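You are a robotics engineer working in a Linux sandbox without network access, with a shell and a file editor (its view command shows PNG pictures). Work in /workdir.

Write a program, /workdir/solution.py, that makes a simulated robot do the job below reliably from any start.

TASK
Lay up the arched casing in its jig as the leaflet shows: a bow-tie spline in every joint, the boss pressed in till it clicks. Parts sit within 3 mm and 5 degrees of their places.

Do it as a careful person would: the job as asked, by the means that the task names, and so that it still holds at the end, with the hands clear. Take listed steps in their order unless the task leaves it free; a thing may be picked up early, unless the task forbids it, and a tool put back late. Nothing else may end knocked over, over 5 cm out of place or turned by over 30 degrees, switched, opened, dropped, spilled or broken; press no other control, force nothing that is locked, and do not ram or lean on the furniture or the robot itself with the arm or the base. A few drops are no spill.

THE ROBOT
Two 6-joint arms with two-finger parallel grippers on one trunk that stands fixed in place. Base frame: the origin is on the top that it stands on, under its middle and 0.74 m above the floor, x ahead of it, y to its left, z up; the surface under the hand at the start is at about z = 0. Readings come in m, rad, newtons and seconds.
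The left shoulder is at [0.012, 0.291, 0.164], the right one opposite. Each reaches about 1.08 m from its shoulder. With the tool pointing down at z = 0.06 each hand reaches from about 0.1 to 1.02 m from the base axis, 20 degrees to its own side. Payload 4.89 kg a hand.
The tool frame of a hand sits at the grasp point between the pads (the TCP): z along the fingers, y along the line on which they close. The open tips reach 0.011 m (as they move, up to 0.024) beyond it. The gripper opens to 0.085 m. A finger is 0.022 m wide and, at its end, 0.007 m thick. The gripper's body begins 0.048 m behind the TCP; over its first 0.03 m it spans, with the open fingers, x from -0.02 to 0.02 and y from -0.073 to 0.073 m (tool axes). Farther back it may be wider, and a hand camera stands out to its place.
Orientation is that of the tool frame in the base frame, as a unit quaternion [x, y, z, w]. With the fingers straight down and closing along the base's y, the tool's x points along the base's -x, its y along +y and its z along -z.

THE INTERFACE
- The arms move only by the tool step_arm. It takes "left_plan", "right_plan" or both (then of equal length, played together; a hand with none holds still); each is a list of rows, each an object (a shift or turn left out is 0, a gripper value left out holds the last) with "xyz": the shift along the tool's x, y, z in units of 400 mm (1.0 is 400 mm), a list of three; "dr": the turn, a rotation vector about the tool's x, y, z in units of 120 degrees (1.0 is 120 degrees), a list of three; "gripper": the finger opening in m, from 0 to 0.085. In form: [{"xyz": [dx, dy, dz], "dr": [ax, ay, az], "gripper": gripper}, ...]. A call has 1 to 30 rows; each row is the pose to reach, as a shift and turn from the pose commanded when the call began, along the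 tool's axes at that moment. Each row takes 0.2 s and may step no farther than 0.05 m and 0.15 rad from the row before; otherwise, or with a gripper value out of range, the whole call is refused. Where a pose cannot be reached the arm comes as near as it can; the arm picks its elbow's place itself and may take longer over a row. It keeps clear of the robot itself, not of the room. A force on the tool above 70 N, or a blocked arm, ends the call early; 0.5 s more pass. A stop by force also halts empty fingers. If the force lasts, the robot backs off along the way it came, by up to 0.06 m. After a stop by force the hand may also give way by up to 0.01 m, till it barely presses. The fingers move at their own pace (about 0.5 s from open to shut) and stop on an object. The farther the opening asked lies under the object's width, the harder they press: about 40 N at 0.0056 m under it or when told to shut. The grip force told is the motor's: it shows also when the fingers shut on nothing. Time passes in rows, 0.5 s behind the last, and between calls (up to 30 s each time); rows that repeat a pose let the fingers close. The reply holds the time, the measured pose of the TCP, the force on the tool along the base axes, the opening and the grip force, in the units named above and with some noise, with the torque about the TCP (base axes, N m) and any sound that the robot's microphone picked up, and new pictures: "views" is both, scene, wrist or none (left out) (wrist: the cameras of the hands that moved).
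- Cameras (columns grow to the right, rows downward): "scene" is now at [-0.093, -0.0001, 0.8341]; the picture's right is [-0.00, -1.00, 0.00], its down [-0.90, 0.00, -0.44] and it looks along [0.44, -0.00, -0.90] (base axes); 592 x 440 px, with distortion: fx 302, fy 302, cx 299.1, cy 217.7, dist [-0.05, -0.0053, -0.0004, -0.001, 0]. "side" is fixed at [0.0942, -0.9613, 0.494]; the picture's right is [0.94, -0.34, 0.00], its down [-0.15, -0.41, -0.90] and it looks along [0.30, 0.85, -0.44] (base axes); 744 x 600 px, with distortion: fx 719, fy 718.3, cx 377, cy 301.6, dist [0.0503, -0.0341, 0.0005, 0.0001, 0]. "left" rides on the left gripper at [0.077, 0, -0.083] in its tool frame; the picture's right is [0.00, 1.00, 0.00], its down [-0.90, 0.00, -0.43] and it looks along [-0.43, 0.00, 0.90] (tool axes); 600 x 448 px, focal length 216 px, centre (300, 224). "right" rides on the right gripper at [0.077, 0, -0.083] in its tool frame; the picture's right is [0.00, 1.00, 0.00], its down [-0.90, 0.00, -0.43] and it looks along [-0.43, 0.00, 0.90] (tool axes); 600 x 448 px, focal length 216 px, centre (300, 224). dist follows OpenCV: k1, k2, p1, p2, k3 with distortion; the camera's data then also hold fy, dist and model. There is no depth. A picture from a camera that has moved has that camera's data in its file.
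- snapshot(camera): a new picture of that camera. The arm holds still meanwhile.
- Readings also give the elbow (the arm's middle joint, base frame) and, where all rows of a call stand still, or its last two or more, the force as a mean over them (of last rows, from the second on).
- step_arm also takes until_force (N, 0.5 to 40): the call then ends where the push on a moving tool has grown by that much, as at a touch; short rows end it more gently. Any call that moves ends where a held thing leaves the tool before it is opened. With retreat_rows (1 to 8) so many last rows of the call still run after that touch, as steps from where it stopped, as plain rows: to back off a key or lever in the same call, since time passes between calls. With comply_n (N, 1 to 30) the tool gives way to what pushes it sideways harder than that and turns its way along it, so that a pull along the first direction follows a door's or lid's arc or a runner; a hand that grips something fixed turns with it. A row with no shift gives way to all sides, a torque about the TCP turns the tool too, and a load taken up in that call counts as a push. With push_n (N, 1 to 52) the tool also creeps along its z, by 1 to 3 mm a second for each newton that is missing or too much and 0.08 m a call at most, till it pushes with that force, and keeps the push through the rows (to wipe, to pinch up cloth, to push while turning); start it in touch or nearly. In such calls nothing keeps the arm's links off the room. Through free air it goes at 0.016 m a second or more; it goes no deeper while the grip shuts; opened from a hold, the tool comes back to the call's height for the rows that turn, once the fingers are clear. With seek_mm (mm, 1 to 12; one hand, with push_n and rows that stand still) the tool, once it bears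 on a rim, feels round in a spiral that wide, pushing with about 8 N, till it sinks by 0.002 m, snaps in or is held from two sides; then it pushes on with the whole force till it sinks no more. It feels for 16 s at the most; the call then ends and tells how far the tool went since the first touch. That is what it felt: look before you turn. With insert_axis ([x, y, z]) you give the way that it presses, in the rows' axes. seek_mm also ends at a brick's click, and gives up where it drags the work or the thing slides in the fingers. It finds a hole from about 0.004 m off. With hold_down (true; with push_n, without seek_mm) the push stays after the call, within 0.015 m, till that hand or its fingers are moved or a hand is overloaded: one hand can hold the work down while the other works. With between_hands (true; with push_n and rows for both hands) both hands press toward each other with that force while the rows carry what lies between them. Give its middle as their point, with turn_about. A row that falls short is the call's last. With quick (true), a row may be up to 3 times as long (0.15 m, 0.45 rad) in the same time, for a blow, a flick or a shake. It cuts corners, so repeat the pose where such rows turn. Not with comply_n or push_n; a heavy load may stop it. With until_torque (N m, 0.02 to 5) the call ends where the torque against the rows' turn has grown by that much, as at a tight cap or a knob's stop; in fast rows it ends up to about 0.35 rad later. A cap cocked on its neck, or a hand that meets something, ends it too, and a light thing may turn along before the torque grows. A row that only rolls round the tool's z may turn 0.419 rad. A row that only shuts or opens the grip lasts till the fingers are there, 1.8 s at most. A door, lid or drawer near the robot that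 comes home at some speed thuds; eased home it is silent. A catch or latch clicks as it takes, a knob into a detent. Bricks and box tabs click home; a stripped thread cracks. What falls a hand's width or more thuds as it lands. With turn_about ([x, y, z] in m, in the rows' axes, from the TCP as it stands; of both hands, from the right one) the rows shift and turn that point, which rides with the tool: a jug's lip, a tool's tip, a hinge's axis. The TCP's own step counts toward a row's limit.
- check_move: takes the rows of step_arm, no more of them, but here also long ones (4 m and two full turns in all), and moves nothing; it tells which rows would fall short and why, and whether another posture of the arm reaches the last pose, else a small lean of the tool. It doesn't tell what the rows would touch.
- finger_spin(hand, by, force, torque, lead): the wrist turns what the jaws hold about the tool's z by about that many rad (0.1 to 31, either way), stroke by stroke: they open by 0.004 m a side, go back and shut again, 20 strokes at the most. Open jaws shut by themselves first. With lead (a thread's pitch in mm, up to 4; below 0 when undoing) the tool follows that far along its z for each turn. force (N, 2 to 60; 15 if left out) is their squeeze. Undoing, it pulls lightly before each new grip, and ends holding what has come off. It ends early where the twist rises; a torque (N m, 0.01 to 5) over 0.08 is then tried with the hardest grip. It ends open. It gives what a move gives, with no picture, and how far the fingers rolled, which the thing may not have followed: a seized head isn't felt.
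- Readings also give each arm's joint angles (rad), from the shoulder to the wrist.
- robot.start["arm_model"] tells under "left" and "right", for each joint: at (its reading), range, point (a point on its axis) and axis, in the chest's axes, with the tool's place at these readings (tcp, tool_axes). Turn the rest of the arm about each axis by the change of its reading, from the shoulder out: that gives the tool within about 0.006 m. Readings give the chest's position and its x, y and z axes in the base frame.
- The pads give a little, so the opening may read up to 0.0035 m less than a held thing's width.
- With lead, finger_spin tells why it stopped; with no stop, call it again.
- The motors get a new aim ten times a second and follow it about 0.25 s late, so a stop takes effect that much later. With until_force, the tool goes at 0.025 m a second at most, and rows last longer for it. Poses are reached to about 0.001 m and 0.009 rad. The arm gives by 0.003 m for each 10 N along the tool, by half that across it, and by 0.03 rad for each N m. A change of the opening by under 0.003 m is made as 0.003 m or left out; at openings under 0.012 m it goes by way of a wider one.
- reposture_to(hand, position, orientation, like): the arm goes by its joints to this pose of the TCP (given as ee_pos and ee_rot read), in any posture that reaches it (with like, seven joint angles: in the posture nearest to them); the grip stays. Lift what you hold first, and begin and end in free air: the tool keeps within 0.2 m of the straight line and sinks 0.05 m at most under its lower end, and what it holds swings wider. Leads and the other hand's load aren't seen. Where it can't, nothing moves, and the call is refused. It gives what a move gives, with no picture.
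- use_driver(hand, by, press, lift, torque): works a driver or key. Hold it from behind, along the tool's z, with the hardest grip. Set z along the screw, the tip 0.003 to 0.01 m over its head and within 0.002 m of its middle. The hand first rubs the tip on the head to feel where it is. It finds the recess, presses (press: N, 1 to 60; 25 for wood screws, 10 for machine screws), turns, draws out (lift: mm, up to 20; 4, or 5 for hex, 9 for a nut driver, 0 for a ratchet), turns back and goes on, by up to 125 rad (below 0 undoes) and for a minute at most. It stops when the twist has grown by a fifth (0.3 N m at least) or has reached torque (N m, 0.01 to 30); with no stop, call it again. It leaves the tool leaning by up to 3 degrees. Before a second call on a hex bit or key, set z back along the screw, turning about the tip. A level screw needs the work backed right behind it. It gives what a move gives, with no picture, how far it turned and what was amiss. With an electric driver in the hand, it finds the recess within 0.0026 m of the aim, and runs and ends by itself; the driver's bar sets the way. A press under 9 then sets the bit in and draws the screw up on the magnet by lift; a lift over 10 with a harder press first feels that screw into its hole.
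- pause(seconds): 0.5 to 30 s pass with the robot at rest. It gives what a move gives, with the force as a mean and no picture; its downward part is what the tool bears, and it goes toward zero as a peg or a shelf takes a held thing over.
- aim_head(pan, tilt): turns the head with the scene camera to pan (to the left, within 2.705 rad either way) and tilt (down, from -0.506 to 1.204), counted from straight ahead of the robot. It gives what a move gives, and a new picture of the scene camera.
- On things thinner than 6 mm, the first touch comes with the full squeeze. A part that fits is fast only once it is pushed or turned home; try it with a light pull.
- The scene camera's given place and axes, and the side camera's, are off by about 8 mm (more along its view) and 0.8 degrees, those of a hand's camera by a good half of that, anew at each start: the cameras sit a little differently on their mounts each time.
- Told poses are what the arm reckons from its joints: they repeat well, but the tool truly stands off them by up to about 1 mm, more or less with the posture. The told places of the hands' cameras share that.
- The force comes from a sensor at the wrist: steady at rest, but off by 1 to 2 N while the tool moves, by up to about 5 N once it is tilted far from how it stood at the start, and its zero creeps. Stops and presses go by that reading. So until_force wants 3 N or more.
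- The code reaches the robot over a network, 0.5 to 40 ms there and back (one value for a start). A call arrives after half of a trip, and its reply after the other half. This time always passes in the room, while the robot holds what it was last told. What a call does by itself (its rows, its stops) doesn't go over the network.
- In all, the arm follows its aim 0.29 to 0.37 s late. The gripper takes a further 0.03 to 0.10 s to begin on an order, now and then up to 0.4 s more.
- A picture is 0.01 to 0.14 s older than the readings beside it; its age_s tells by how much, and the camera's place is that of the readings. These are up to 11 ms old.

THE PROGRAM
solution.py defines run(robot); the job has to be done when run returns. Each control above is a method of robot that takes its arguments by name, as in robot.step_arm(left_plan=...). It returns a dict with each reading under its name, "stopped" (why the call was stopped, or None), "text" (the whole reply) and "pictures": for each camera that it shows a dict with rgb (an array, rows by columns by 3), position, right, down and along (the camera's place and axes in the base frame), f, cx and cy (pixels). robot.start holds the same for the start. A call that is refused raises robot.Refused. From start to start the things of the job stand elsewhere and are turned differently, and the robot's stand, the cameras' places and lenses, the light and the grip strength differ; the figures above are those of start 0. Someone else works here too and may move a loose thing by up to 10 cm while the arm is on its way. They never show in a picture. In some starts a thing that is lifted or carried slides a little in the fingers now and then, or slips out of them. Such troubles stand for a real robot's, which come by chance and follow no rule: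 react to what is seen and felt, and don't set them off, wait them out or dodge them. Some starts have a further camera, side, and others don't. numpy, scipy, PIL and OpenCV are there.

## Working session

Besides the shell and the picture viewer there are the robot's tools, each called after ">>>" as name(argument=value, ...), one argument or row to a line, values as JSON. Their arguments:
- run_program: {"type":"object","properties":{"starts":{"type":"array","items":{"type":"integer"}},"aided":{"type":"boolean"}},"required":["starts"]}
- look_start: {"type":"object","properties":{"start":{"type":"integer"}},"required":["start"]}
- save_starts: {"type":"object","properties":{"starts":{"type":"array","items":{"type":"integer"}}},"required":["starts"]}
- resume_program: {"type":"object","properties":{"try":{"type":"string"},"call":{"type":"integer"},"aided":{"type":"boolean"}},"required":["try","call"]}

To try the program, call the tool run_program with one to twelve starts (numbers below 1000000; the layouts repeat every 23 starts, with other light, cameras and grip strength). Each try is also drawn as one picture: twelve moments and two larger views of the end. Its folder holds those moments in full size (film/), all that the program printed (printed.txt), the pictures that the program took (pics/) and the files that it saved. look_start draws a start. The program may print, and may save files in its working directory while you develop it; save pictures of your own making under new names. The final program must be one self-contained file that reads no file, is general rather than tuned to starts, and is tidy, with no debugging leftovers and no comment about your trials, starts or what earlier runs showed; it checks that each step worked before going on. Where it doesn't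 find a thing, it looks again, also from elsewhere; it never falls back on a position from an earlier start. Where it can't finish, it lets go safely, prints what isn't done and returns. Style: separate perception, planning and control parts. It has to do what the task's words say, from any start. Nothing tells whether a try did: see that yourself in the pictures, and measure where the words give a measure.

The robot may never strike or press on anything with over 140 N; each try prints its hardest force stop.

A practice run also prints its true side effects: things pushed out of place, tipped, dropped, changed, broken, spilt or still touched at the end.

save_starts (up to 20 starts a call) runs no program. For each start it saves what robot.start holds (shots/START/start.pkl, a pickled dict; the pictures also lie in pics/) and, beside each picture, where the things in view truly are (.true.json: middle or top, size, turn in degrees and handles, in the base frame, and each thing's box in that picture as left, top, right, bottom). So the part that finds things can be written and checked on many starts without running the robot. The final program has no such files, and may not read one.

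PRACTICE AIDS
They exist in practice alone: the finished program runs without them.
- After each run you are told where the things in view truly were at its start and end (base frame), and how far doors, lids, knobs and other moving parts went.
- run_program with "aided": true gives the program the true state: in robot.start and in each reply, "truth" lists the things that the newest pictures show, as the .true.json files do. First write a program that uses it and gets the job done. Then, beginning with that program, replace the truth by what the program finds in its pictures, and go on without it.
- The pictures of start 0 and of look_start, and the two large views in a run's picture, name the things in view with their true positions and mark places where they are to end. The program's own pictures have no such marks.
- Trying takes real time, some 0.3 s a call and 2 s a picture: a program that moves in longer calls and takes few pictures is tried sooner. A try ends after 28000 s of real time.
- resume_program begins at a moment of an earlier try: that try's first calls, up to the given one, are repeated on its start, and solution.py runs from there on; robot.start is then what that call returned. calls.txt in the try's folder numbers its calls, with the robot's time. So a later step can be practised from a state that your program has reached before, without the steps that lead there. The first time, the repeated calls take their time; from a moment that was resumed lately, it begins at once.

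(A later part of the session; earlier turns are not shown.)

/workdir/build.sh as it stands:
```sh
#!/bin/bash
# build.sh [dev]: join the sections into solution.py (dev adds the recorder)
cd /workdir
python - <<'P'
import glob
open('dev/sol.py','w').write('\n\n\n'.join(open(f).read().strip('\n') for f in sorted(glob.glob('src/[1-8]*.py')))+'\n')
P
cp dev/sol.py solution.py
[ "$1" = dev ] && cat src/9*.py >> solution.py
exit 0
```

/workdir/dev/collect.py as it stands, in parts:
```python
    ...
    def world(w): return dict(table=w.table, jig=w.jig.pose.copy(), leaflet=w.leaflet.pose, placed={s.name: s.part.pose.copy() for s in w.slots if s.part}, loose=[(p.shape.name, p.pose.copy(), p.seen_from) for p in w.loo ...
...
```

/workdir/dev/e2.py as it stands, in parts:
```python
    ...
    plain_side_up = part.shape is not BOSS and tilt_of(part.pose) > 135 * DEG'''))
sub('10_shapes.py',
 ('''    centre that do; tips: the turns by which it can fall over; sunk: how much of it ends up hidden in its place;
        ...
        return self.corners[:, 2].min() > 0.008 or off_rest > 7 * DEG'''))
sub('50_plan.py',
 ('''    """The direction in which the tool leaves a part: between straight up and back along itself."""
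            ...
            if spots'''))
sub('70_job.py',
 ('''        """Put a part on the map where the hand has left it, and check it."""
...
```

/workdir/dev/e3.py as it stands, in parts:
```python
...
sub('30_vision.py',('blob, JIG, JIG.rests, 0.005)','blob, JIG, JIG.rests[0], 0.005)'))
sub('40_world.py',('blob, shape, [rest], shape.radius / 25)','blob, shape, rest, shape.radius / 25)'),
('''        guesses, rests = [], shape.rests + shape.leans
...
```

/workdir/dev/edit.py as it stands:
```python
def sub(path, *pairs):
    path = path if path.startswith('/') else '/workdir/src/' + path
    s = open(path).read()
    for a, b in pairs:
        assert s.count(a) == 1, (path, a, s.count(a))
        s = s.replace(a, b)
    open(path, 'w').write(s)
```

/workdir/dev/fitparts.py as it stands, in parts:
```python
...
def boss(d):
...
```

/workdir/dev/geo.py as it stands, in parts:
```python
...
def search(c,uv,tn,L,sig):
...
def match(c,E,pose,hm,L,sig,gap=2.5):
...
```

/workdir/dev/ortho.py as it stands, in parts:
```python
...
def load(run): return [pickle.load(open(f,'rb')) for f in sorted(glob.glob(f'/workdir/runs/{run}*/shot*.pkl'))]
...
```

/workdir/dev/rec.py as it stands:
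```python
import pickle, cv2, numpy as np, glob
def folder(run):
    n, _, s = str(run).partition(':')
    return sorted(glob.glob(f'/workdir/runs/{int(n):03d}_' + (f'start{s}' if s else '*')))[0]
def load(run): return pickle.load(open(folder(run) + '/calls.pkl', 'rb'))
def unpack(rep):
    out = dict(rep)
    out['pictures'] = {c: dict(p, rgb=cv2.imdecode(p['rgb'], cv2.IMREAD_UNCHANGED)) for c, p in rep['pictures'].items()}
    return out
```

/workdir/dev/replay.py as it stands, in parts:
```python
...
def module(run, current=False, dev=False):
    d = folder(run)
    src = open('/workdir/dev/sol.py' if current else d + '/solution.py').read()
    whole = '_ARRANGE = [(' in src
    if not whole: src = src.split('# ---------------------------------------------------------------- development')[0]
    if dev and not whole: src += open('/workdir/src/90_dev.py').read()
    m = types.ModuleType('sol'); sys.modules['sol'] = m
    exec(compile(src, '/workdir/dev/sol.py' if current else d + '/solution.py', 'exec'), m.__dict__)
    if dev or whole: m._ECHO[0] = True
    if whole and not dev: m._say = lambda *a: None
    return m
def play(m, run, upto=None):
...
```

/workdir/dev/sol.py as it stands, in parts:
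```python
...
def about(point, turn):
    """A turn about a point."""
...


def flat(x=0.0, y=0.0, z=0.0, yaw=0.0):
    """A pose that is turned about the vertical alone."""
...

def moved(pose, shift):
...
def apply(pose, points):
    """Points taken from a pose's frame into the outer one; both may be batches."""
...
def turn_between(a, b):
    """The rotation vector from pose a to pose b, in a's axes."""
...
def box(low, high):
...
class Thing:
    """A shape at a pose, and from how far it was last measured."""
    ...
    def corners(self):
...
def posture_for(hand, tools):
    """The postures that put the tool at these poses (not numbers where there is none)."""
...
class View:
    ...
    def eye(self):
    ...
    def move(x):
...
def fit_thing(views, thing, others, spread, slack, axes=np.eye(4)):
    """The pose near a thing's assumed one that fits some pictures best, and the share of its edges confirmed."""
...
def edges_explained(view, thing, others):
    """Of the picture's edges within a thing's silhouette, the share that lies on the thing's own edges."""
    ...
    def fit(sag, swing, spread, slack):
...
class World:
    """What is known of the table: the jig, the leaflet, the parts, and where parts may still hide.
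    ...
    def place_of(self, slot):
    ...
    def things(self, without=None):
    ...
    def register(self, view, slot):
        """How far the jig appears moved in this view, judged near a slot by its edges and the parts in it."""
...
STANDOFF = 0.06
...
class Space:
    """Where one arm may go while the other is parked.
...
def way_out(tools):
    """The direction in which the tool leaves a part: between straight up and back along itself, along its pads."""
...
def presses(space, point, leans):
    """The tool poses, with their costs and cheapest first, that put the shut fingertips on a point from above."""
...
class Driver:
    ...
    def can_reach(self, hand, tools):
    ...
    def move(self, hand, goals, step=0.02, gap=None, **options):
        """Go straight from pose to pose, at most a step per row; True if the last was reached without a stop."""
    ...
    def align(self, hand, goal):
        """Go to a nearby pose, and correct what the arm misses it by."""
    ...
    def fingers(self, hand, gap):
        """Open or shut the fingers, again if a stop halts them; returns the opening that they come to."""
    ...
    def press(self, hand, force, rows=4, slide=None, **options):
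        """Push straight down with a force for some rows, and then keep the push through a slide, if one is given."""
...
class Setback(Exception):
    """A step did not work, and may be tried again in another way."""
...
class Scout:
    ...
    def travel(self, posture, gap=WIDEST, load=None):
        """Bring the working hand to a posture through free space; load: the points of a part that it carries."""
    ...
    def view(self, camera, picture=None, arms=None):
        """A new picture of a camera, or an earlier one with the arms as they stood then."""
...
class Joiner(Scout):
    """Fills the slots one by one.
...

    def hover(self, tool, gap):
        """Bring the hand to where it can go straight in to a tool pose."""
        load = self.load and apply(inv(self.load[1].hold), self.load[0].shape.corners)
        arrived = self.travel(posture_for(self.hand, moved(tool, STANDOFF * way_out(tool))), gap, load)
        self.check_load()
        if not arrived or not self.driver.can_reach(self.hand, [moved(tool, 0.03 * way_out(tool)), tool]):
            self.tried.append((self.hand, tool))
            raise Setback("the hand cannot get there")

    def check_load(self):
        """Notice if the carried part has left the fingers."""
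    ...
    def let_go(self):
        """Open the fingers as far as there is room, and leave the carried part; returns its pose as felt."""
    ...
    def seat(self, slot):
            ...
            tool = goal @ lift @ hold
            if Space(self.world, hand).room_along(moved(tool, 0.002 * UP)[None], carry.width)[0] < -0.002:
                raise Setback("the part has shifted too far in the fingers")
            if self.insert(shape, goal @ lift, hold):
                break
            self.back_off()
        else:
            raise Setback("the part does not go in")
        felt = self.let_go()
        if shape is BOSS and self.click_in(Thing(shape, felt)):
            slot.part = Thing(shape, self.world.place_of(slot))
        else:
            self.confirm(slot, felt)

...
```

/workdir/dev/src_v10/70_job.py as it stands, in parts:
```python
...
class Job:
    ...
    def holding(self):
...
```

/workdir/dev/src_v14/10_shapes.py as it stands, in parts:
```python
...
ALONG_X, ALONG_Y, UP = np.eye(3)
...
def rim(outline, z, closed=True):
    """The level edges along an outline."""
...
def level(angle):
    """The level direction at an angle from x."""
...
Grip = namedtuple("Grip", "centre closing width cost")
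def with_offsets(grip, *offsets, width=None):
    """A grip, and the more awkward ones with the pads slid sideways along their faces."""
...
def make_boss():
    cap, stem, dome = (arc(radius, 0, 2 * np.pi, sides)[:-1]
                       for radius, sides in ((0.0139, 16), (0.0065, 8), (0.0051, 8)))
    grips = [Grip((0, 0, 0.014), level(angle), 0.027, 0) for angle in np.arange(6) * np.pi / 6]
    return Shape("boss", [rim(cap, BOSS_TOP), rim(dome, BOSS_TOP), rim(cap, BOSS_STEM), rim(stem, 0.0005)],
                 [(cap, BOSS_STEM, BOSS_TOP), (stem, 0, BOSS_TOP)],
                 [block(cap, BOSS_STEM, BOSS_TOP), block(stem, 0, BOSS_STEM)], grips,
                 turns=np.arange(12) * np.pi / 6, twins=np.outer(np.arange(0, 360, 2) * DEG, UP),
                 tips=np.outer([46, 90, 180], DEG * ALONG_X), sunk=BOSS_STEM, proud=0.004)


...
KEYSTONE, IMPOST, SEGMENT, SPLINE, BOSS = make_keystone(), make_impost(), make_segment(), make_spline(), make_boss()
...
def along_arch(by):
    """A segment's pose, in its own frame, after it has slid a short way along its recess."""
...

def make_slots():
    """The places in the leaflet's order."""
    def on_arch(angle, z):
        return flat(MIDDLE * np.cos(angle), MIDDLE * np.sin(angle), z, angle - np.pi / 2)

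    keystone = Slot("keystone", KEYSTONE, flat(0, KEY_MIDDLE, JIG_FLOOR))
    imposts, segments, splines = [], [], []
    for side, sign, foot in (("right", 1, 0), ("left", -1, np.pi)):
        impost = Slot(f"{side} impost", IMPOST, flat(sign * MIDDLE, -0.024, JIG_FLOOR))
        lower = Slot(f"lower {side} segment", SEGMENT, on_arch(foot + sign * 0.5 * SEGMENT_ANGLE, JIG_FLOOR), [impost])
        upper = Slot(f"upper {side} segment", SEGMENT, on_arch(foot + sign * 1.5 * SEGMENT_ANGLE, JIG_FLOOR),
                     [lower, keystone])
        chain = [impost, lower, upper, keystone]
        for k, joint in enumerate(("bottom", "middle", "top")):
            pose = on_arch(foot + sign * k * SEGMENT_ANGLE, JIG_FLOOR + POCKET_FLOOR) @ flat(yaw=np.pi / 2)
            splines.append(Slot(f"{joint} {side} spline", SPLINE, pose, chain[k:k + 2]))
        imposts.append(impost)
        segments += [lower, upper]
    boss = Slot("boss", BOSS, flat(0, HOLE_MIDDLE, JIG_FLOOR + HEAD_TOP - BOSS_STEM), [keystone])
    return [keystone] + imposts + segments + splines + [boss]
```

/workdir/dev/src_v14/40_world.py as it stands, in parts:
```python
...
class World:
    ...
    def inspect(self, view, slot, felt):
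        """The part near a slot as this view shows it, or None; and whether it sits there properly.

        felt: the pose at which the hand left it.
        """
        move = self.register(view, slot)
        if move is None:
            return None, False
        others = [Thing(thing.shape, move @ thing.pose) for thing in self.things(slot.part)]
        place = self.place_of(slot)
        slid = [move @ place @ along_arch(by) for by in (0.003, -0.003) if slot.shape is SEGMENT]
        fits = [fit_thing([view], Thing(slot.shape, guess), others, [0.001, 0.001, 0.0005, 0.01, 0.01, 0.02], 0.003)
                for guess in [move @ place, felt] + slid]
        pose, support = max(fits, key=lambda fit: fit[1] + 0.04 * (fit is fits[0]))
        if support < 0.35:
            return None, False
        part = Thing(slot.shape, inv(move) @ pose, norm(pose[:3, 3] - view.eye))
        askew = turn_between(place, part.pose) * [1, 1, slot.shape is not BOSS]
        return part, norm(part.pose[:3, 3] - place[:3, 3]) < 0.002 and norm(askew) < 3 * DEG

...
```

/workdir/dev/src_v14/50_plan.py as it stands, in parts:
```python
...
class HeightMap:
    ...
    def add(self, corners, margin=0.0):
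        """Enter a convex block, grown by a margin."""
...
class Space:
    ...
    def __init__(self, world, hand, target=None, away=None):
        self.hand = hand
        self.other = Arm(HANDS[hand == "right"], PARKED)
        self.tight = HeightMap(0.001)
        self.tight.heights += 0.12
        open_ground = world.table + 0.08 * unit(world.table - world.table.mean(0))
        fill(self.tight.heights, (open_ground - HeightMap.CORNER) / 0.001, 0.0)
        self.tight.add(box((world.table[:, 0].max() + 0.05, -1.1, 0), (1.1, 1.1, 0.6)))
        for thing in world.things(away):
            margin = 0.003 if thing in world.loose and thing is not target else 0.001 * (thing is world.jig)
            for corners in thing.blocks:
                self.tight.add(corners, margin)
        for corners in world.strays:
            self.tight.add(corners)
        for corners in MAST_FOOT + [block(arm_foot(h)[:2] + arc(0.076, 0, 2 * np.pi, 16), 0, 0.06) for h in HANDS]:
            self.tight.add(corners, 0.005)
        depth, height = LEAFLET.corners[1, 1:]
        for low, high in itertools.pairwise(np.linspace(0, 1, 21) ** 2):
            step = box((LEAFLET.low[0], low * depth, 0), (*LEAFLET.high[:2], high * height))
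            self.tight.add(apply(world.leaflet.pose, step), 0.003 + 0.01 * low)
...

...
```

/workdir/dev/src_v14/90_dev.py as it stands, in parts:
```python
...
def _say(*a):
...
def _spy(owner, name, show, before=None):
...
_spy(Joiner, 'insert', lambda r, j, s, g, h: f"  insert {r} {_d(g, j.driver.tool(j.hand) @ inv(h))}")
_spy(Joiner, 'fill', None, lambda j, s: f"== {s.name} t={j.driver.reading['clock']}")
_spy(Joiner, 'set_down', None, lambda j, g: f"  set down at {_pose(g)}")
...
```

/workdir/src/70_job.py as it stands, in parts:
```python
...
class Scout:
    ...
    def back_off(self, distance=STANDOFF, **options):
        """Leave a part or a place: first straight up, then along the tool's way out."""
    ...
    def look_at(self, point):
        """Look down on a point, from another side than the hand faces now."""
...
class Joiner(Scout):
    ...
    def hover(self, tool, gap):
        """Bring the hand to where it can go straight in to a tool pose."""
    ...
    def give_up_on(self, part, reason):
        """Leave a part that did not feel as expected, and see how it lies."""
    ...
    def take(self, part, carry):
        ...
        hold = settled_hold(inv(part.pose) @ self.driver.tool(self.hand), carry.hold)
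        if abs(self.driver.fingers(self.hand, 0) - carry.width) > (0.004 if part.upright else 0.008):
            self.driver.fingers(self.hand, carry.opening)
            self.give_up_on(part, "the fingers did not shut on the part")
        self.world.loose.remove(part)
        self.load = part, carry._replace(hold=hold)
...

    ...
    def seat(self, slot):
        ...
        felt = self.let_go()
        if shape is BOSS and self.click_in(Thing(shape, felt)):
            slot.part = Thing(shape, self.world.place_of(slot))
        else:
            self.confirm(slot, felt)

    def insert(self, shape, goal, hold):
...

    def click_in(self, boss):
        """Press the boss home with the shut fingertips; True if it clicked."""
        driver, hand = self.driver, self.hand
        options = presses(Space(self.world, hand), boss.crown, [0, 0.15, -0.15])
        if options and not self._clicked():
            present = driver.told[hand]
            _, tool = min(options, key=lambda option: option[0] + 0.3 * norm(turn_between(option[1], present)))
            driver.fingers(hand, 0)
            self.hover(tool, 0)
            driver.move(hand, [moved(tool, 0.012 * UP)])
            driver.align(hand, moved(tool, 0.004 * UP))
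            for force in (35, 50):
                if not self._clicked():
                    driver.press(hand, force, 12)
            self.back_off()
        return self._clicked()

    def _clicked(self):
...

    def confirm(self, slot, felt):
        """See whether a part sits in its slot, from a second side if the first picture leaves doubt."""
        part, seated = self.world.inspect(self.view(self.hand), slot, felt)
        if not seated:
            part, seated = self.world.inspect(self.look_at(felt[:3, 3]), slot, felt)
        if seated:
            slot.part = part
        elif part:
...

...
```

View /workdir/view/a.png

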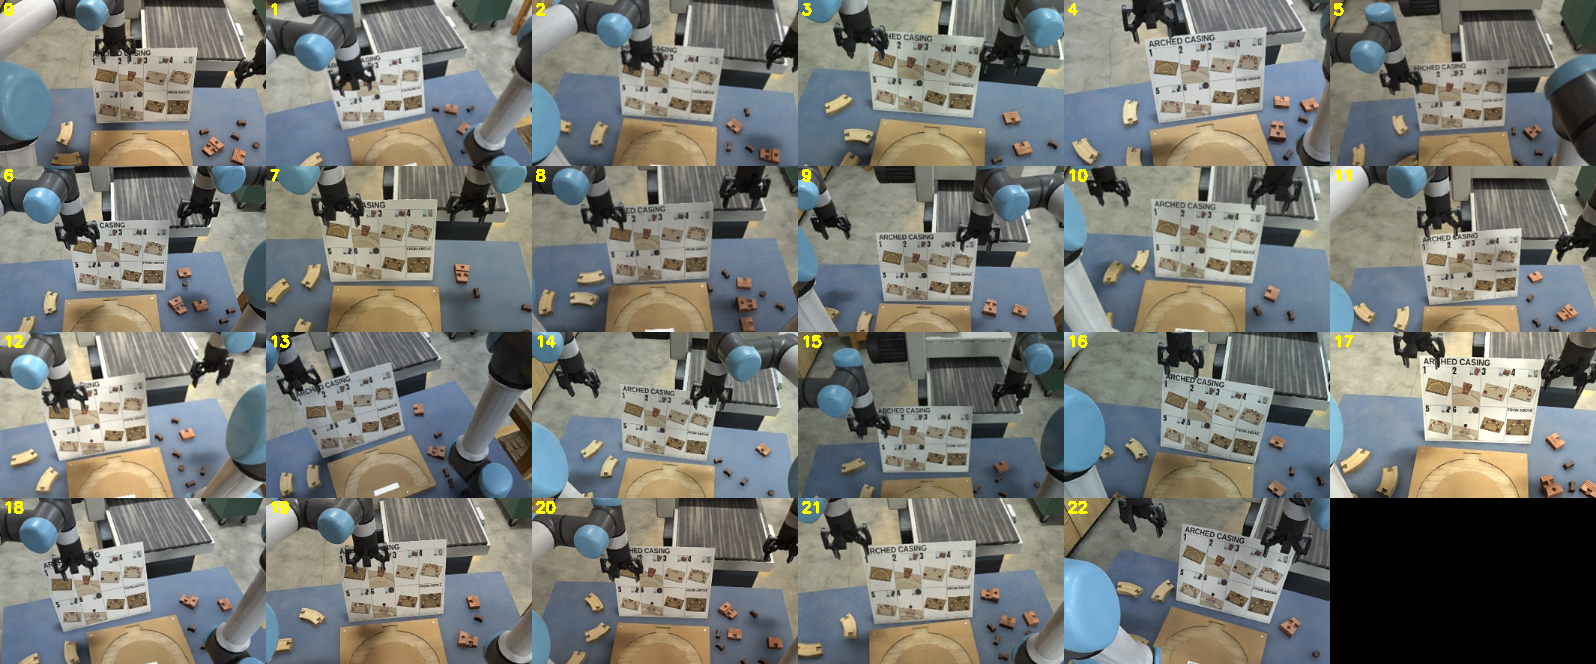

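```bash
cd /workdir/dev && python - <<'E'
from edit import sub
sub('50_plan.py',
('''        self.tight.add(box((world.table[:, 0].max() + 0.05, -1.1, 0), (1.1, 1.1, 0.6)))
''','''        # Furniture may overhang the table behind the leaflet, so the arms keep out of there.
        self.tight.add(box((world.leaflet.corners[:, 0].max() + 0.05, -1.1, 0), (1.1, 1.1, 0.6)))
'''))
E
cd .. && ./build.sh dev && cd dev && cat > t_track.py <<'E'
"""t_track.py run from to name: the truth of a part and the hand's readings, where they change."""
import sys; from rec import *
L=load(sys.argv[1]); last=None
for k in range(int(sys.argv[2]),min(int(sys.argv[3]),len(L))):
    n,kw,r=L[k]; t=[(t['centre'],t['tilt'],t['yaw']) for t in r.get('truth',[]) if sys.argv[4] in t['name']]
    h='left' if 'left_plan' in kw else 'right'
    shut=n=='step_arm' and any(row.get('gripper')==0 for row in kw[h+'_plan'])
    if (t and t!=last) or shut: print(k,h,r.get(h+'_ee_pos'),r.get(h+'_finger_gap'),'SHUT' if shut else '',t)
    last=t or last
E
python t_track.py 20:35 444 556 boss; python t_track.py 20:38 449 494 boss; python t_track.py 20:39 546 600 boss; python t_track.py 20:46 341 420 boss
```

```text
444 right [0.4442, -0.0302, 0.1747] 0.0  [([0.44, -0.092, 0.034], 180, -148.0)]
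486 right [0.4477, -0.0975, 0.0619] 0.0139 SHUT [([0.44, -0.092, 0.035], 175, -149.0)]
487 right [0.4477, -0.0974, 0.0618] 0.0139 SHUT [([0.44, -0.092, 0.035], 175, -149.0)]
488 right [0.4478, -0.0975, 0.0619] 0.0397  [([0.439, -0.091, 0.034], 180, -149.0)]
499 left [0.4487, -0.0984, 0.0617] 0.0139 SHUT [([0.44, -0.091, 0.035], 175, -148.0)]
500 left [0.4487, -0.0984, 0.0617] 0.0139 SHUT [([0.44, -0.091, 0.035], 175, -148.0)]
501 left [0.4488, -0.0984, 0.0617] 0.0325  [([0.439, -0.092, 0.034], 180, -149.0)]
449 right [0.4436, 0.0193, 0.1734] 0.0  [([0.489, 0.098, 0.011], 47, 38.0)]
546 left [0.4454, 0.0688, 0.1743] 0.0  [([0.408, -0.16, 0.011], 46, -115.0)]
594 left [0.3908, -0.1721, 0.0337] 0.0 SHUT [([0.429, -0.156, 0.011], 46, -114.0)]
341 right [0.4423, -0.0311, 0.173] 0.0  [([0.532, -0.158, 0.016], 123, -157.0)]
352 right [0.2543, -0.1385, 0.0649] 0.0 SHUT [([0.532, -0.158, 0.016], 123, -157.0)]
```

```bash
cd /workdir/dev && python - <<'E'
import glob,re,collections
n=0;starts=0;lifts=collections.Counter()
for f in sorted(glob.glob('../runs/0[012]*/log.txt')):
    L=open(f).read().split('\n'); starts+=1; cur=None; sab=-9
    for l in L:
        m=re.match(r'#(\d+) (SEAT|SHIFT) (\w+) \(([-\d.]+),([-\d.]+)',l)
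        if m: cur=m; lifts[m[3]]+=1
        if 'SABOTAGE' in l: sab=int(l[1:].split()[0])
        if 'left the tool' in l and cur and int(l[1:].split()[0])-sab>2:
            p=eval(re.search(r"'\] (\[[^\]]*\])",l)[1]); d=((p[0]*1000-float(cur[4]))**2+(p[1]*1000-float(cur[5]))**2)**.5
            print(f[8:19],cur[3],re.search(r'row \d+',l)[0],'z',p[2],'away',round(d),end=' | '); n+=1
print(); print(n,starts,lifts)
E
```

```text
011_start20 segment row 7 z 0.0952 away 68 | 012_start16 impost row 8 z 0.092 away 56 | 012_start19 segment row 6 z 0.1067 away 90 | 012_start19 segment row 5 z 0.0894 away 1 | 013_start12 segment row 5 z 0.0875 away 14 | 013_start20 keystone row 5 z 0.0815 away 2 | 013_start20 spline row 5 z 0.0984 away 9 | 013_start3/ spline row 5 z 0.0949 away 1 | 013_start7/ spline row 5 z 0.096 away 1 | 014_start23 spline row 7 z 0.1119 away 122 | 014_start25 spline row 12 z 0.1181 away 442 | 014_start37 spline row 7 z 0.1141 away 209 | 014_start45 segment row 6 z 0.0979 away 101 | 014_start45 spline row 7 z 0.1118 away 125 | 014_start45 spline row 5 z 0.1125 away 46 | 014_start45 spline row 4 z 0.0837 away 43 | 015_start16 impost row 20 z 0.1005 away 150 | 015_start31 spline row 4 z 0.1003 away 27 | 015_start31 spline row 8 z 0.1322 away 7 | 015_start33 spline row 1 z 0.0756 away 35 | 016_start50 keystone row 8 z 0.0876 away 80 | 016_start50 spline row 15 z 0.1071 away 173 | 016_start54 keystone row 5 z 0.0806 away 2 | 016_start54 spline row 10 z 0.1208 away 296 | 016_start56 spline row 8 z 0.1039 away 44 | 016_start56 spline row 5 z 0.1005 away 60 | 016_start59 impost row 6 z 0.1032 away 381 | 016_start59 segment row 5 z 0.094 away 97 | 016_start59 segment row 5 z 0.0892 away 1 | 016_start59 segment row 5 z 0.1098 away 87 | 016_start61 impost row 16 z 0.0985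 away 365 | 016_start62 spline row 5 z 0.0954 away 1 | 016_start62 spline row 5 z 0.1142 away 131 | 019_start83 spline row 5 z 0.0955 away 1 | 019_start90 impost row 5 z 0.0858 away 1 | 020_start34 impost row 5 z 0.0868 away 1 | 020_start38 segment row 7 z 0.0998 away 178 | 020_start39 impost row 4 z 0.1502 away 70 | 020_start39 segment row 5 z 0.1222 away 0 | 020_start39 segment row 5 z 0.0878 away 2 | 020_start43 impost row 7 z 0.0929 away 163 | 
41 95 Counter({'spline': 585, 'segment': 412, 'impost': 170, 'boss': 135, 'keystone': 91})
```

```bash
cd /workdir/dev && cat > t_cock.py <<'E'
"""Replay runs, and at each inspect compare the seated fit with fits of cocked poses."""
from replay import *
import numpy as np
from numpy.linalg import inv,norm
for run in sys.argv[1:]:
    m=module(run); out=[]; old=m.World.inspect; L=load(run)
    def spy(w,view,slot,felt):
        r=old(w,view,slot,felt); move=w.register(view,slot)
        if move is None: return r
        S=slot.shape; others=[m.Thing(t.shape,move@t.pose) for t in w.things(slot.part)]; place=move@w.place_of(slot)
        guesses=[(place,[0.001,0.001,0.0005,0.01,0.01,0.02])]
        for ax in (1,0):
            ext=(S.high-S.low)[ax]
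            for sgn in (1,-1):
                d=sgn*np.eye(3)[ax]; pivot=np.r_[S.centre[:2],0]-d*ext/2
                guesses.append((place@m.moved(m.about(pivot,np.cross(d,m.UP)*np.arctan(S.sunk/ext)),0.002*d),[0.0015,0.0015,0.0005,0.03,0.03,0.02]))
        guesses.append((place@m.flat(z=S.sunk),[0.0015,0.0015,0.0005,0.01,0.01,0.04]))
        fits=[m.fit_thing([view],m.Thing(S,g),others,sp,0.003) for g,sp in guesses]
        k=m.FAKE.k; c=m.Thing(S,w.place_of(slot)).middle
        t=min(L[k][2].get('truth') or [None],key=lambda t:norm(np.array(t['centre'])-c) if t else 0)
        out.append(dict(run=run,k=k,slot=slot.name,shape=S.name,review=slot.part is not None,verdict=r[1],sup=[f[1] for f in fits],rec=[m.edges_explained(view,m.Thing(S,f[0]),others) for f in fits],tilt=[np.degrees(norm(m.turn_between(place,f[0])[:2])) for f in fits],truth=t and (t['tilt'],t['centre']),dist=norm(view.eye-c)))
        return r
    m.World.inspect=spy; play(m,run); pickle.dump(out,open(f'data/cock_{run}.pkl','wb')); print(run,len(out),flush=True)
E
(timeout 570 python t_cock.py 20:41 19:69 19:71 19:73 19:74 19:75 19:78 > /tmp/c1.txt 2>&1 &); timeout 570 python t_cock.py 19:82 19:83 19:86 19:88 19:89 19:90 20:34 > /tmp/c2.txt 2>&1; sleep 5; cat /tmp/c1.txt /tmp/c2.txt | tr '\n' ' '; cat > t_cock2.py <<'E'
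import pickle,glob,numpy as np
np.set_printoptions(precision=2,suppress=True,linewidth=200)
D=[d for f in sorted(glob.glob('data/cock_*.pkl')) for d in pickle.load(open(f,'rb'))]
for d in D:
    if d['run']=='20:41' and d['slot']=='top left spline': print(d['k'],np.array(d['sup']),np.array(d['rec']),np.array(d['tilt']))
for S in ('keystone','impost','segment','spline','boss'):
  for rev in (False,True):
    E=[d for d in D if d['shape']==S and d['review']==rev and d['verdict'] and not(d['run']=='20:41' and d['slot']=='top left spline')]
    if E: print(S,rev,len(E),'seated',np.percentile([d['sup'][0] for d in E],[0,5,50]),'best cocked - seated',np.percentile([max(d['sup'][1:])-d['sup'][0] for d in E],[50,90,98,100]),'along only',np.percentile([max(d['sup'][1:3])-d['sup'][0] for d in E],[50,90,98,100]))
E
python t_cock2.py
```

```text
The casing is laid up, and the boss is home. 20:41 29 The casing is laid up, and the boss is home. 19:69 27 The casing is laid up, and the boss is home. 19:71 28 The casing is laid up, and the boss is home. 19:73 27 The casing is laid up, and the boss is home. 19:74 27 The casing is laid up, and the boss is home. 19:75 27 The casing is laid up, and the boss is home. 19:78 27 The casing is laid up, and the boss is home. 19:82 30 The casing is laid up, and the boss is home. 19:83 28 The casing is laid up, and the boss is home. 19:86 27 The casing is laid up, and the boss is home. 19:88 30 The casing is laid up, and the boss is home. 19:89 27 The casing is laid up, and the boss is home. 19:90 27 The casing is laid up, and the boss is home. 20:34 30 332 [0.45 0.61 0.68 0.36 0.45 0.56] [0.51 0.66 0.69 0.4  0.43 0.63] [ 0.1  13.67 14.02 27.04 27.17  0.08]
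334 [0.6  0.37 0.84 0.37 0.34 0.58] [0.71 0.61 0.88 0.46 0.55 0.71] [ 0.06 15.35 15.83 27.78 26.98  0.25]
414 [0.64 0.36 0.83 0.48 0.46 0.79] [0.84 0.61 0.94 0.59 0.53 0.87] [ 0.09 15.35 15.49 26.34 27.57  0.14]
keystone False 14 seated [0.67 0.68 0.75] best cocked - seated [-0.05 -0.04 -0.04 -0.04] along only [-0.06 -0.04 -0.04 -0.04]
keystone True 14 seated [0.58 0.61 0.72] best cocked - seated [0.02 0.05 0.06 0.07] along only [0.01 0.02 0.03 0.03]
impost False 28 seated [0.68 0.72 0.82] best cocked - seated [-0.08 -0.03 -0.02 -0.01] along only [-0.09 -0.03 -0.02 -0.01]
impost True 28 seated [0.59 0.67 0.81] best cocked - seated [-0.02  0.06  0.1   0.12] along only [-0.03  0.06  0.1   0.12]
segment False 56 seated [0.71 0.75 0.85] best cocked - seated [-0.1  -0.07  0.02  0.03] along only [-0.11 -0.07  0.01  0.02]
segment True 56 seated [0.62 0.72 0.85] best cocked - seated [-0.02  0.03  0.14  0.16] along only [-0.03  0.02  0.14  0.16]
spline False 83 seated [0.61 0.65 0.87] best cocked - seated [-0.23 -0.03  0.07  0.14] along only [-0.25 -0.03  0.07  0.14]
spline True 83 seated [0.55 0.63 0.82] best cocked - seated [-0.13  0.03  0.08  0.13] along only [-0.15  0.01  0.08  0.13]
boss True 14 seated [0.73 0.76 0.82] best cocked - seated [-0.18 -0.1  -0.08 -0.08] along only [-0.21 -0.18 -0.16 -0.16]
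```

```bash
cd /workdir/dev && python - <<'E'
from edit import sub
sub('10_shapes.py',
('''def make_slots():
''','''def misfits(shape):
    """How a part can miss its place, in that place's frame: slid along the arch, or caught on its pocket's rim."""
    if shape is SPLINE:
        length = shape.high[1] - shape.low[1]
        return [flat(z=shape.sunk)] + [moved(about(side * length / 2 * ALONG_Y, -side * shape.sunk / length * ALONG_X),
                                             -0.002 * side * ALONG_Y) for side in (1, -1)]
    return [along_arch(by) for by in (0.003, -0.003) if shape is SEGMENT]


def make_slots():
'''),
('''    grips = [Grip((0, 0, 0.014), level(angle), 0.027, 0) for angle in np.arange(6) * np.pi / 6]
''','''    grips = [grip for angle in np.arange(6) * np.pi / 6
             for grip in with_offsets(Grip((0, 0, 0.014), level(angle), 0.027, 0), 0.006)]
'''))
sub('40_world.py',
('''        slid = [move @ place @ along_arch(by) for by in (0.003, -0.003) if slot.shape is SEGMENT]
        fits = [fit_thing([view], Thing(slot.shape, guess), others, [0.001, 0.001, 0.0005, 0.01, 0.01, 0.02], 0.003)
                for guess in [move @ place, felt] + slid]
        pose, support = max(fits, key=lambda fit: fit[1] + 0.04 * (fit is fits[0]))
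''','''        fits = [fit_thing([view], Thing(slot.shape, guess), others, [0.001, 0.001, 0.0005, 0.01, 0.01, 0.02], 0.003)
                for guess in [move @ place, felt] + [move @ place @ misfit for misfit in misfits(slot.shape)]]
        lead = 0.12 if slot.shape is SPLINE else 0.04
        pose, support = max(fits, key=lambda fit: fit[1] + lead * (fit is fits[0]))
'''))
sub('70_job.py',
('''        if abs(self.driver.fingers(self.hand, 0) - carry.width) > (0.004 if part.upright else 0.008):
            self.driver.fingers(self.hand, carry.opening)
            self.give_up_on(part, "the fingers did not shut on the part")
''','''        width = self.driver.fingers(self.hand, 0)
        # A fallen part is known less exactly, and any firm hold will do to bring it into the open.
        if not self.driver.holding(self.hand) or (part.upright and abs(width - carry.width) > 0.004):
            self.driver.fingers(self.hand, carry.opening)
            self.give_up_on(part, "the fingers did not shut on the part")
'''),
('''        if shape is BOSS and self.click_in(Thing(shape, felt)):
            slot.part = Thing(shape, self.world.place_of(slot))
        else:
            self.confirm(slot, felt)
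''','''        proud = shape in (SPLINE, BOSS) and self.press_home(slot) > 0.0025
        if shape is BOSS and self._clicked():
            slot.part = Thing(shape, self.world.place_of(slot))
        else:
            self.confirm(slot, felt, proud)
'''),
('''    def click_in(self, boss):
        """Press the boss home with the shut fingertips; True if it clicked."""
        driver, hand = self.driver, self.hand
        options = presses(Space(self.world, hand), boss.crown, [0, 0.15, -0.15])
        if options and not self._clicked():
            present = driver.told[hand]
            _, tool = min(options, key=lambda option: option[0] + 0.3 * norm(turn_between(option[1], present)))
            driver.fingers(hand, 0)
            self.hover(tool, 0)
            driver.move(hand, [moved(tool, 0.012 * UP)])
            driver.align(hand, moved(tool, 0.004 * UP))
            for force in (35, 50):
                if not self._clicked():
                    driver.press(hand, force, 12)
            self.back_off()
        return self._clicked()
''','''    def press_home(self, slot):
        """Press on a part with the shut fingertips, the boss till it clicks; returns how high it is felt to stand."""
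        driver, hand, shape = self.driver, self.hand, slot.shape
        options = presses(Space(self.world, hand), Thing(shape, self.world.place_of(slot)).crown, [0, 0.15, -0.15])
        if not options:
            return shape.proud
        present = driver.told[hand]
        _, tool = min(options, key=lambda option: option[0] + 0.3 * norm(turn_between(option[1], present)))
        driver.fingers(hand, 0)
        self.hover(tool, 0)
        driver.move(hand, [moved(tool, 0.016 * UP)])
        driver.move(hand, [moved(tool, shape.proud * UP)], until_force=5)
        for force in (35, 50) if shape is BOSS else (10,):
            driver.press(hand, force, 12 if shape is BOSS else 4)
            if self._clicked():
                break
        height = driver.tool(hand)[2, 3] - tool[2, 3]
        self.back_off()
        return height
'''),
('''    def confirm(self, slot, felt):
        """See whether a part sits in its slot, from a second side if the first picture leaves doubt."""
        part, seated = self.world.inspect(self.view(self.hand), slot, felt)
        if not seated:
            part, seated = self.world.inspect(self.look_at(felt[:3, 3]), slot, felt)
        if seated:
''','''    def confirm(self, slot, felt, proud):
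        """See whether a part sits in its slot, from a second side if in doubt; proud: it was felt to stand too high."""
        part, seated = self.world.inspect(self.view(self.hand), slot, felt)
        if proud or not seated:
            part, seated = self.world.inspect(self.look_at(felt[:3, 3]), slot, felt)
        if seated and not proud:
'''))
E
grep -n "def with_offsets" -A6 ../src/10_shapes.py
```

```text
133:def with_offsets(grip, *offsets, width=None):
134-    """A grip, and the more awkward ones with the pads slid sideways along their faces."""
135-    across = np.cross(UP, grip.closing)
136-    return [grip] + [Grip(grip.centre + side * by * across, grip.closing, width or grip.width, grip.cost + 4 + 2 * k)
137-                     for k, by in enumerate(offsets) for side in (1, -1)]
138-
139-
```

```bash
cd /workdir/dev && python - <<'E'
from edit import sub
sub('70_job.py',
('''        if not options:
            return shape.proud
        present = driver.told[hand]
        _, tool = min(options, key=lambda option: option[0] + 0.3 * norm(turn_between(option[1], present)))
        driver.fingers(hand, 0)
        self.hover(tool, 0)
''','''        options.sort(key=lambda option: option[0] + 0.3 * norm(turn_between(option[1], driver.told[hand])))
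        tool = next((tool for _, tool in options[:4] if self.go_over(tool, 0)), None)
        if tool is None:
            return shape.proud
'''),
('''    def hover(self, tool, gap):
        """Bring the hand to where it can go straight in to a tool pose."""
        load = self.load and apply(inv(self.load[1].hold), self.load[0].shape.corners)
        arrived = self.travel(posture_for(self.hand, moved(tool, STANDOFF * way_out(tool))), gap, load)
        self.check_load()
        if not arrived or not self.driver.can_reach(self.hand, [moved(tool, 0.03 * way_out(tool)), tool]):
            self.tried.append((self.hand, tool))
            raise Setback("the hand cannot get there")
''','''    def go_over(self, tool, gap):
        """Bring the hand to where it can go straight in to a tool pose; False if it cannot."""
        load = self.load and apply(inv(self.load[1].hold), self.load[0].shape.corners)
        arrived = self.travel(posture_for(self.hand, moved(tool, STANDOFF * way_out(tool))), gap, load)
        self.check_load()
        return arrived and self.driver.can_reach(self.hand, [moved(tool, 0.03 * way_out(tool)), tool])

    def hover(self, tool, gap):
        """Go over a tool pose, or strike it off."""
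        if not self.go_over(tool, gap):
            self.tried.append((self.hand, tool))
            raise Setback("the hand cannot get there")
'''),
('''        felt = self.let_go()
        proud =''','''        felt = self.let_go()
        self.last_seen = felt[:3, 3]
        driver.fingers(hand, 0) if shape in (SPLINE, BOSS) else None
        proud ='''))
sub('70_job.py',('''        driver.fingers(hand, 0) if shape in (SPLINE, BOSS) else None
''',''),
('''        tool = next((tool for _, tool in options[:4]''','''        driver.fingers(hand, 0)
        tool = next((tool for _, tool in options[:4]'''))
sub('90_dev.py',
('''_spy(Joiner, 'fill',''','''_spy(Joiner, 'press_home', lambda r, j, s: f"  pressed {r*1000:.1f}")
_COCK = 0
_insert, _cocked = Joiner.insert, set()
def _cock(j, shape, goal, hold):
    key = tuple(goal[:2, 3].round(2))
    if not _COCK or shape is not SPLINE or any(norm(np.array(k) - goal[:2, 3]) < 0.02 for k in _cocked): return _insert(j, shape, goal, hold)
    _cocked.add(key); by = (0.0025, -0.0025, 0.004, -0.002, 0.003, -0.004)[len(_cocked) % 6]; _say('COCK', by)
    j.driver.move(j.hand, [goal @ flat(0, by, 0.025) @ hold]); j.driver.move(j.hand, [goal @ flat(0, by, 0) @ hold], 0.003, until_force=14)
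    return True
Joiner.insert = _cock
_spy(Joiner, 'fill','''))
E
cd .. && ./build.sh dev && sed -i 's/^_COCK = 0$/_COCK = 1/' solution.py && awk 'length>120' dev/sol.py; cd dev; (timeout 550 python t_plan.py 0 1 2 3 4 5 6 7 8 9 10 11 > /tmp/p1.txt 2>&1 &) ; timeout 550 python t_plan.py 12 13 14 15 16 17 18 19 20 21 22 > /tmp/p2.txt 2>&1; sleep 20; cat /tmp/p1.txt /tmp/p2.txt | cut -c1-150
```

```text
0 20 impr30:3 [shift spl [ 0.21 -0.44]>[ 0.33 -0.32] l10:4]
1 13 [shift spl [ 0.21 -0.46]>[ 0.37 -0.52] r30:5]
2 12 [drag seg [0.19 0.45]>[0.32 0.49] l23:7]
3 24 keyl10:5 segl30:4
4 17 [shift spl [ 0.14 -0.53]>[ 0.29 -0.65] r30:5]
5 15 impr30:3 [drag seg [0.19 0.38]>[0.32 0.36] l23:7] [shift spl [ 0.22 -0.56]>[ 0.35 -0.54] r10:2]
6 18 [drag seg [0.21 0.38]>[0.33 0.4 ] r0:4] [shift spl [0.1  0.01]>[ 0.32 -0.22] l20:5]
7 24 [shift spl [ 0.03 -0.28]>[ 0.32 -0.22] l10:3]
8 14 segr30:4 splr0:4 [shift spl [ 0.2  -0.42]>[ 0.36 -0.29] r38:6]
9 14 [drag seg [0.19 0.37]>[0.31 0.41] l23:7]
10 18 segr20:3 [shift spl [ 0.2  -0.43]>[ 0.34 -0.25] l20:4]
12 19 
13 11 impr20:6 spll10:6
14 16 [drag spl [ 0.26 -0.15]>[ 0.32 -0.22] l0:3]
15 19 splr10:7 [shift spl [ 0.23 -0.5 ]>[ 0.38 -0.42] r20:5]
16 21 segl20:3
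17 13 segr10:2!P1 [drag seg [0.11 0.29]>[0.1  0.21] r0:7] spll10:5
18 12 splr10:7 bosr20:3
19 19 impr20:5 [drag spl [ 0.17 -0.15]>[ 0.12 -0.16] r0:4] bosr30:3
20 21 
21 15 segr10:9!P1 [shift spl [ 0.18 -0.47]>[ 0.38 -0.39] r30:5] [shift spl [ 0.14 -0.56]>[ 0.35 -0.56] r38:6]
22 13 impl30:5 segr30:6 segl20:5
```

```bash
cd /workdir; ls; wc -l src/*.py; cat build.sh; grep -n "_COCK" solution.py | head
```

```text
arr.sh
build.sh
dev
pics
runs
sab.sh
shots
solution.py
src
start0
view
   387 src/10_shapes.py
   108 src/20_robot.py
   393 src/30_vision.py
   297 src/40_world.py
   414 src/50_plan.py
    86 src/60_control.py
   479 src/70_job.py
   142 src/90_dev.py
  2306 total
#!/bin/bash
# build.sh [dev]: join the sections into solution.py (dev adds the recorder)
cd /workdir
python - <<'P'
import glob
open('dev/sol.py','w').write('\n\n\n'.join(open(f).read().strip('\n') for f in sorted(glob.glob('src/[1-8]*.py')))+'\n')
P
cp dev/sol.py solution.py
[ "$1" = dev ] && cat src/9*.py >> solution.py
exit 0
2247:_COCK = 1
2251:    if not _COCK or shape is not SPLINE or any(norm(np.array(k) - goal[:2, 3]) < 0.02 for k in _cocked): return _insert(j, shape, goal, hold)
```

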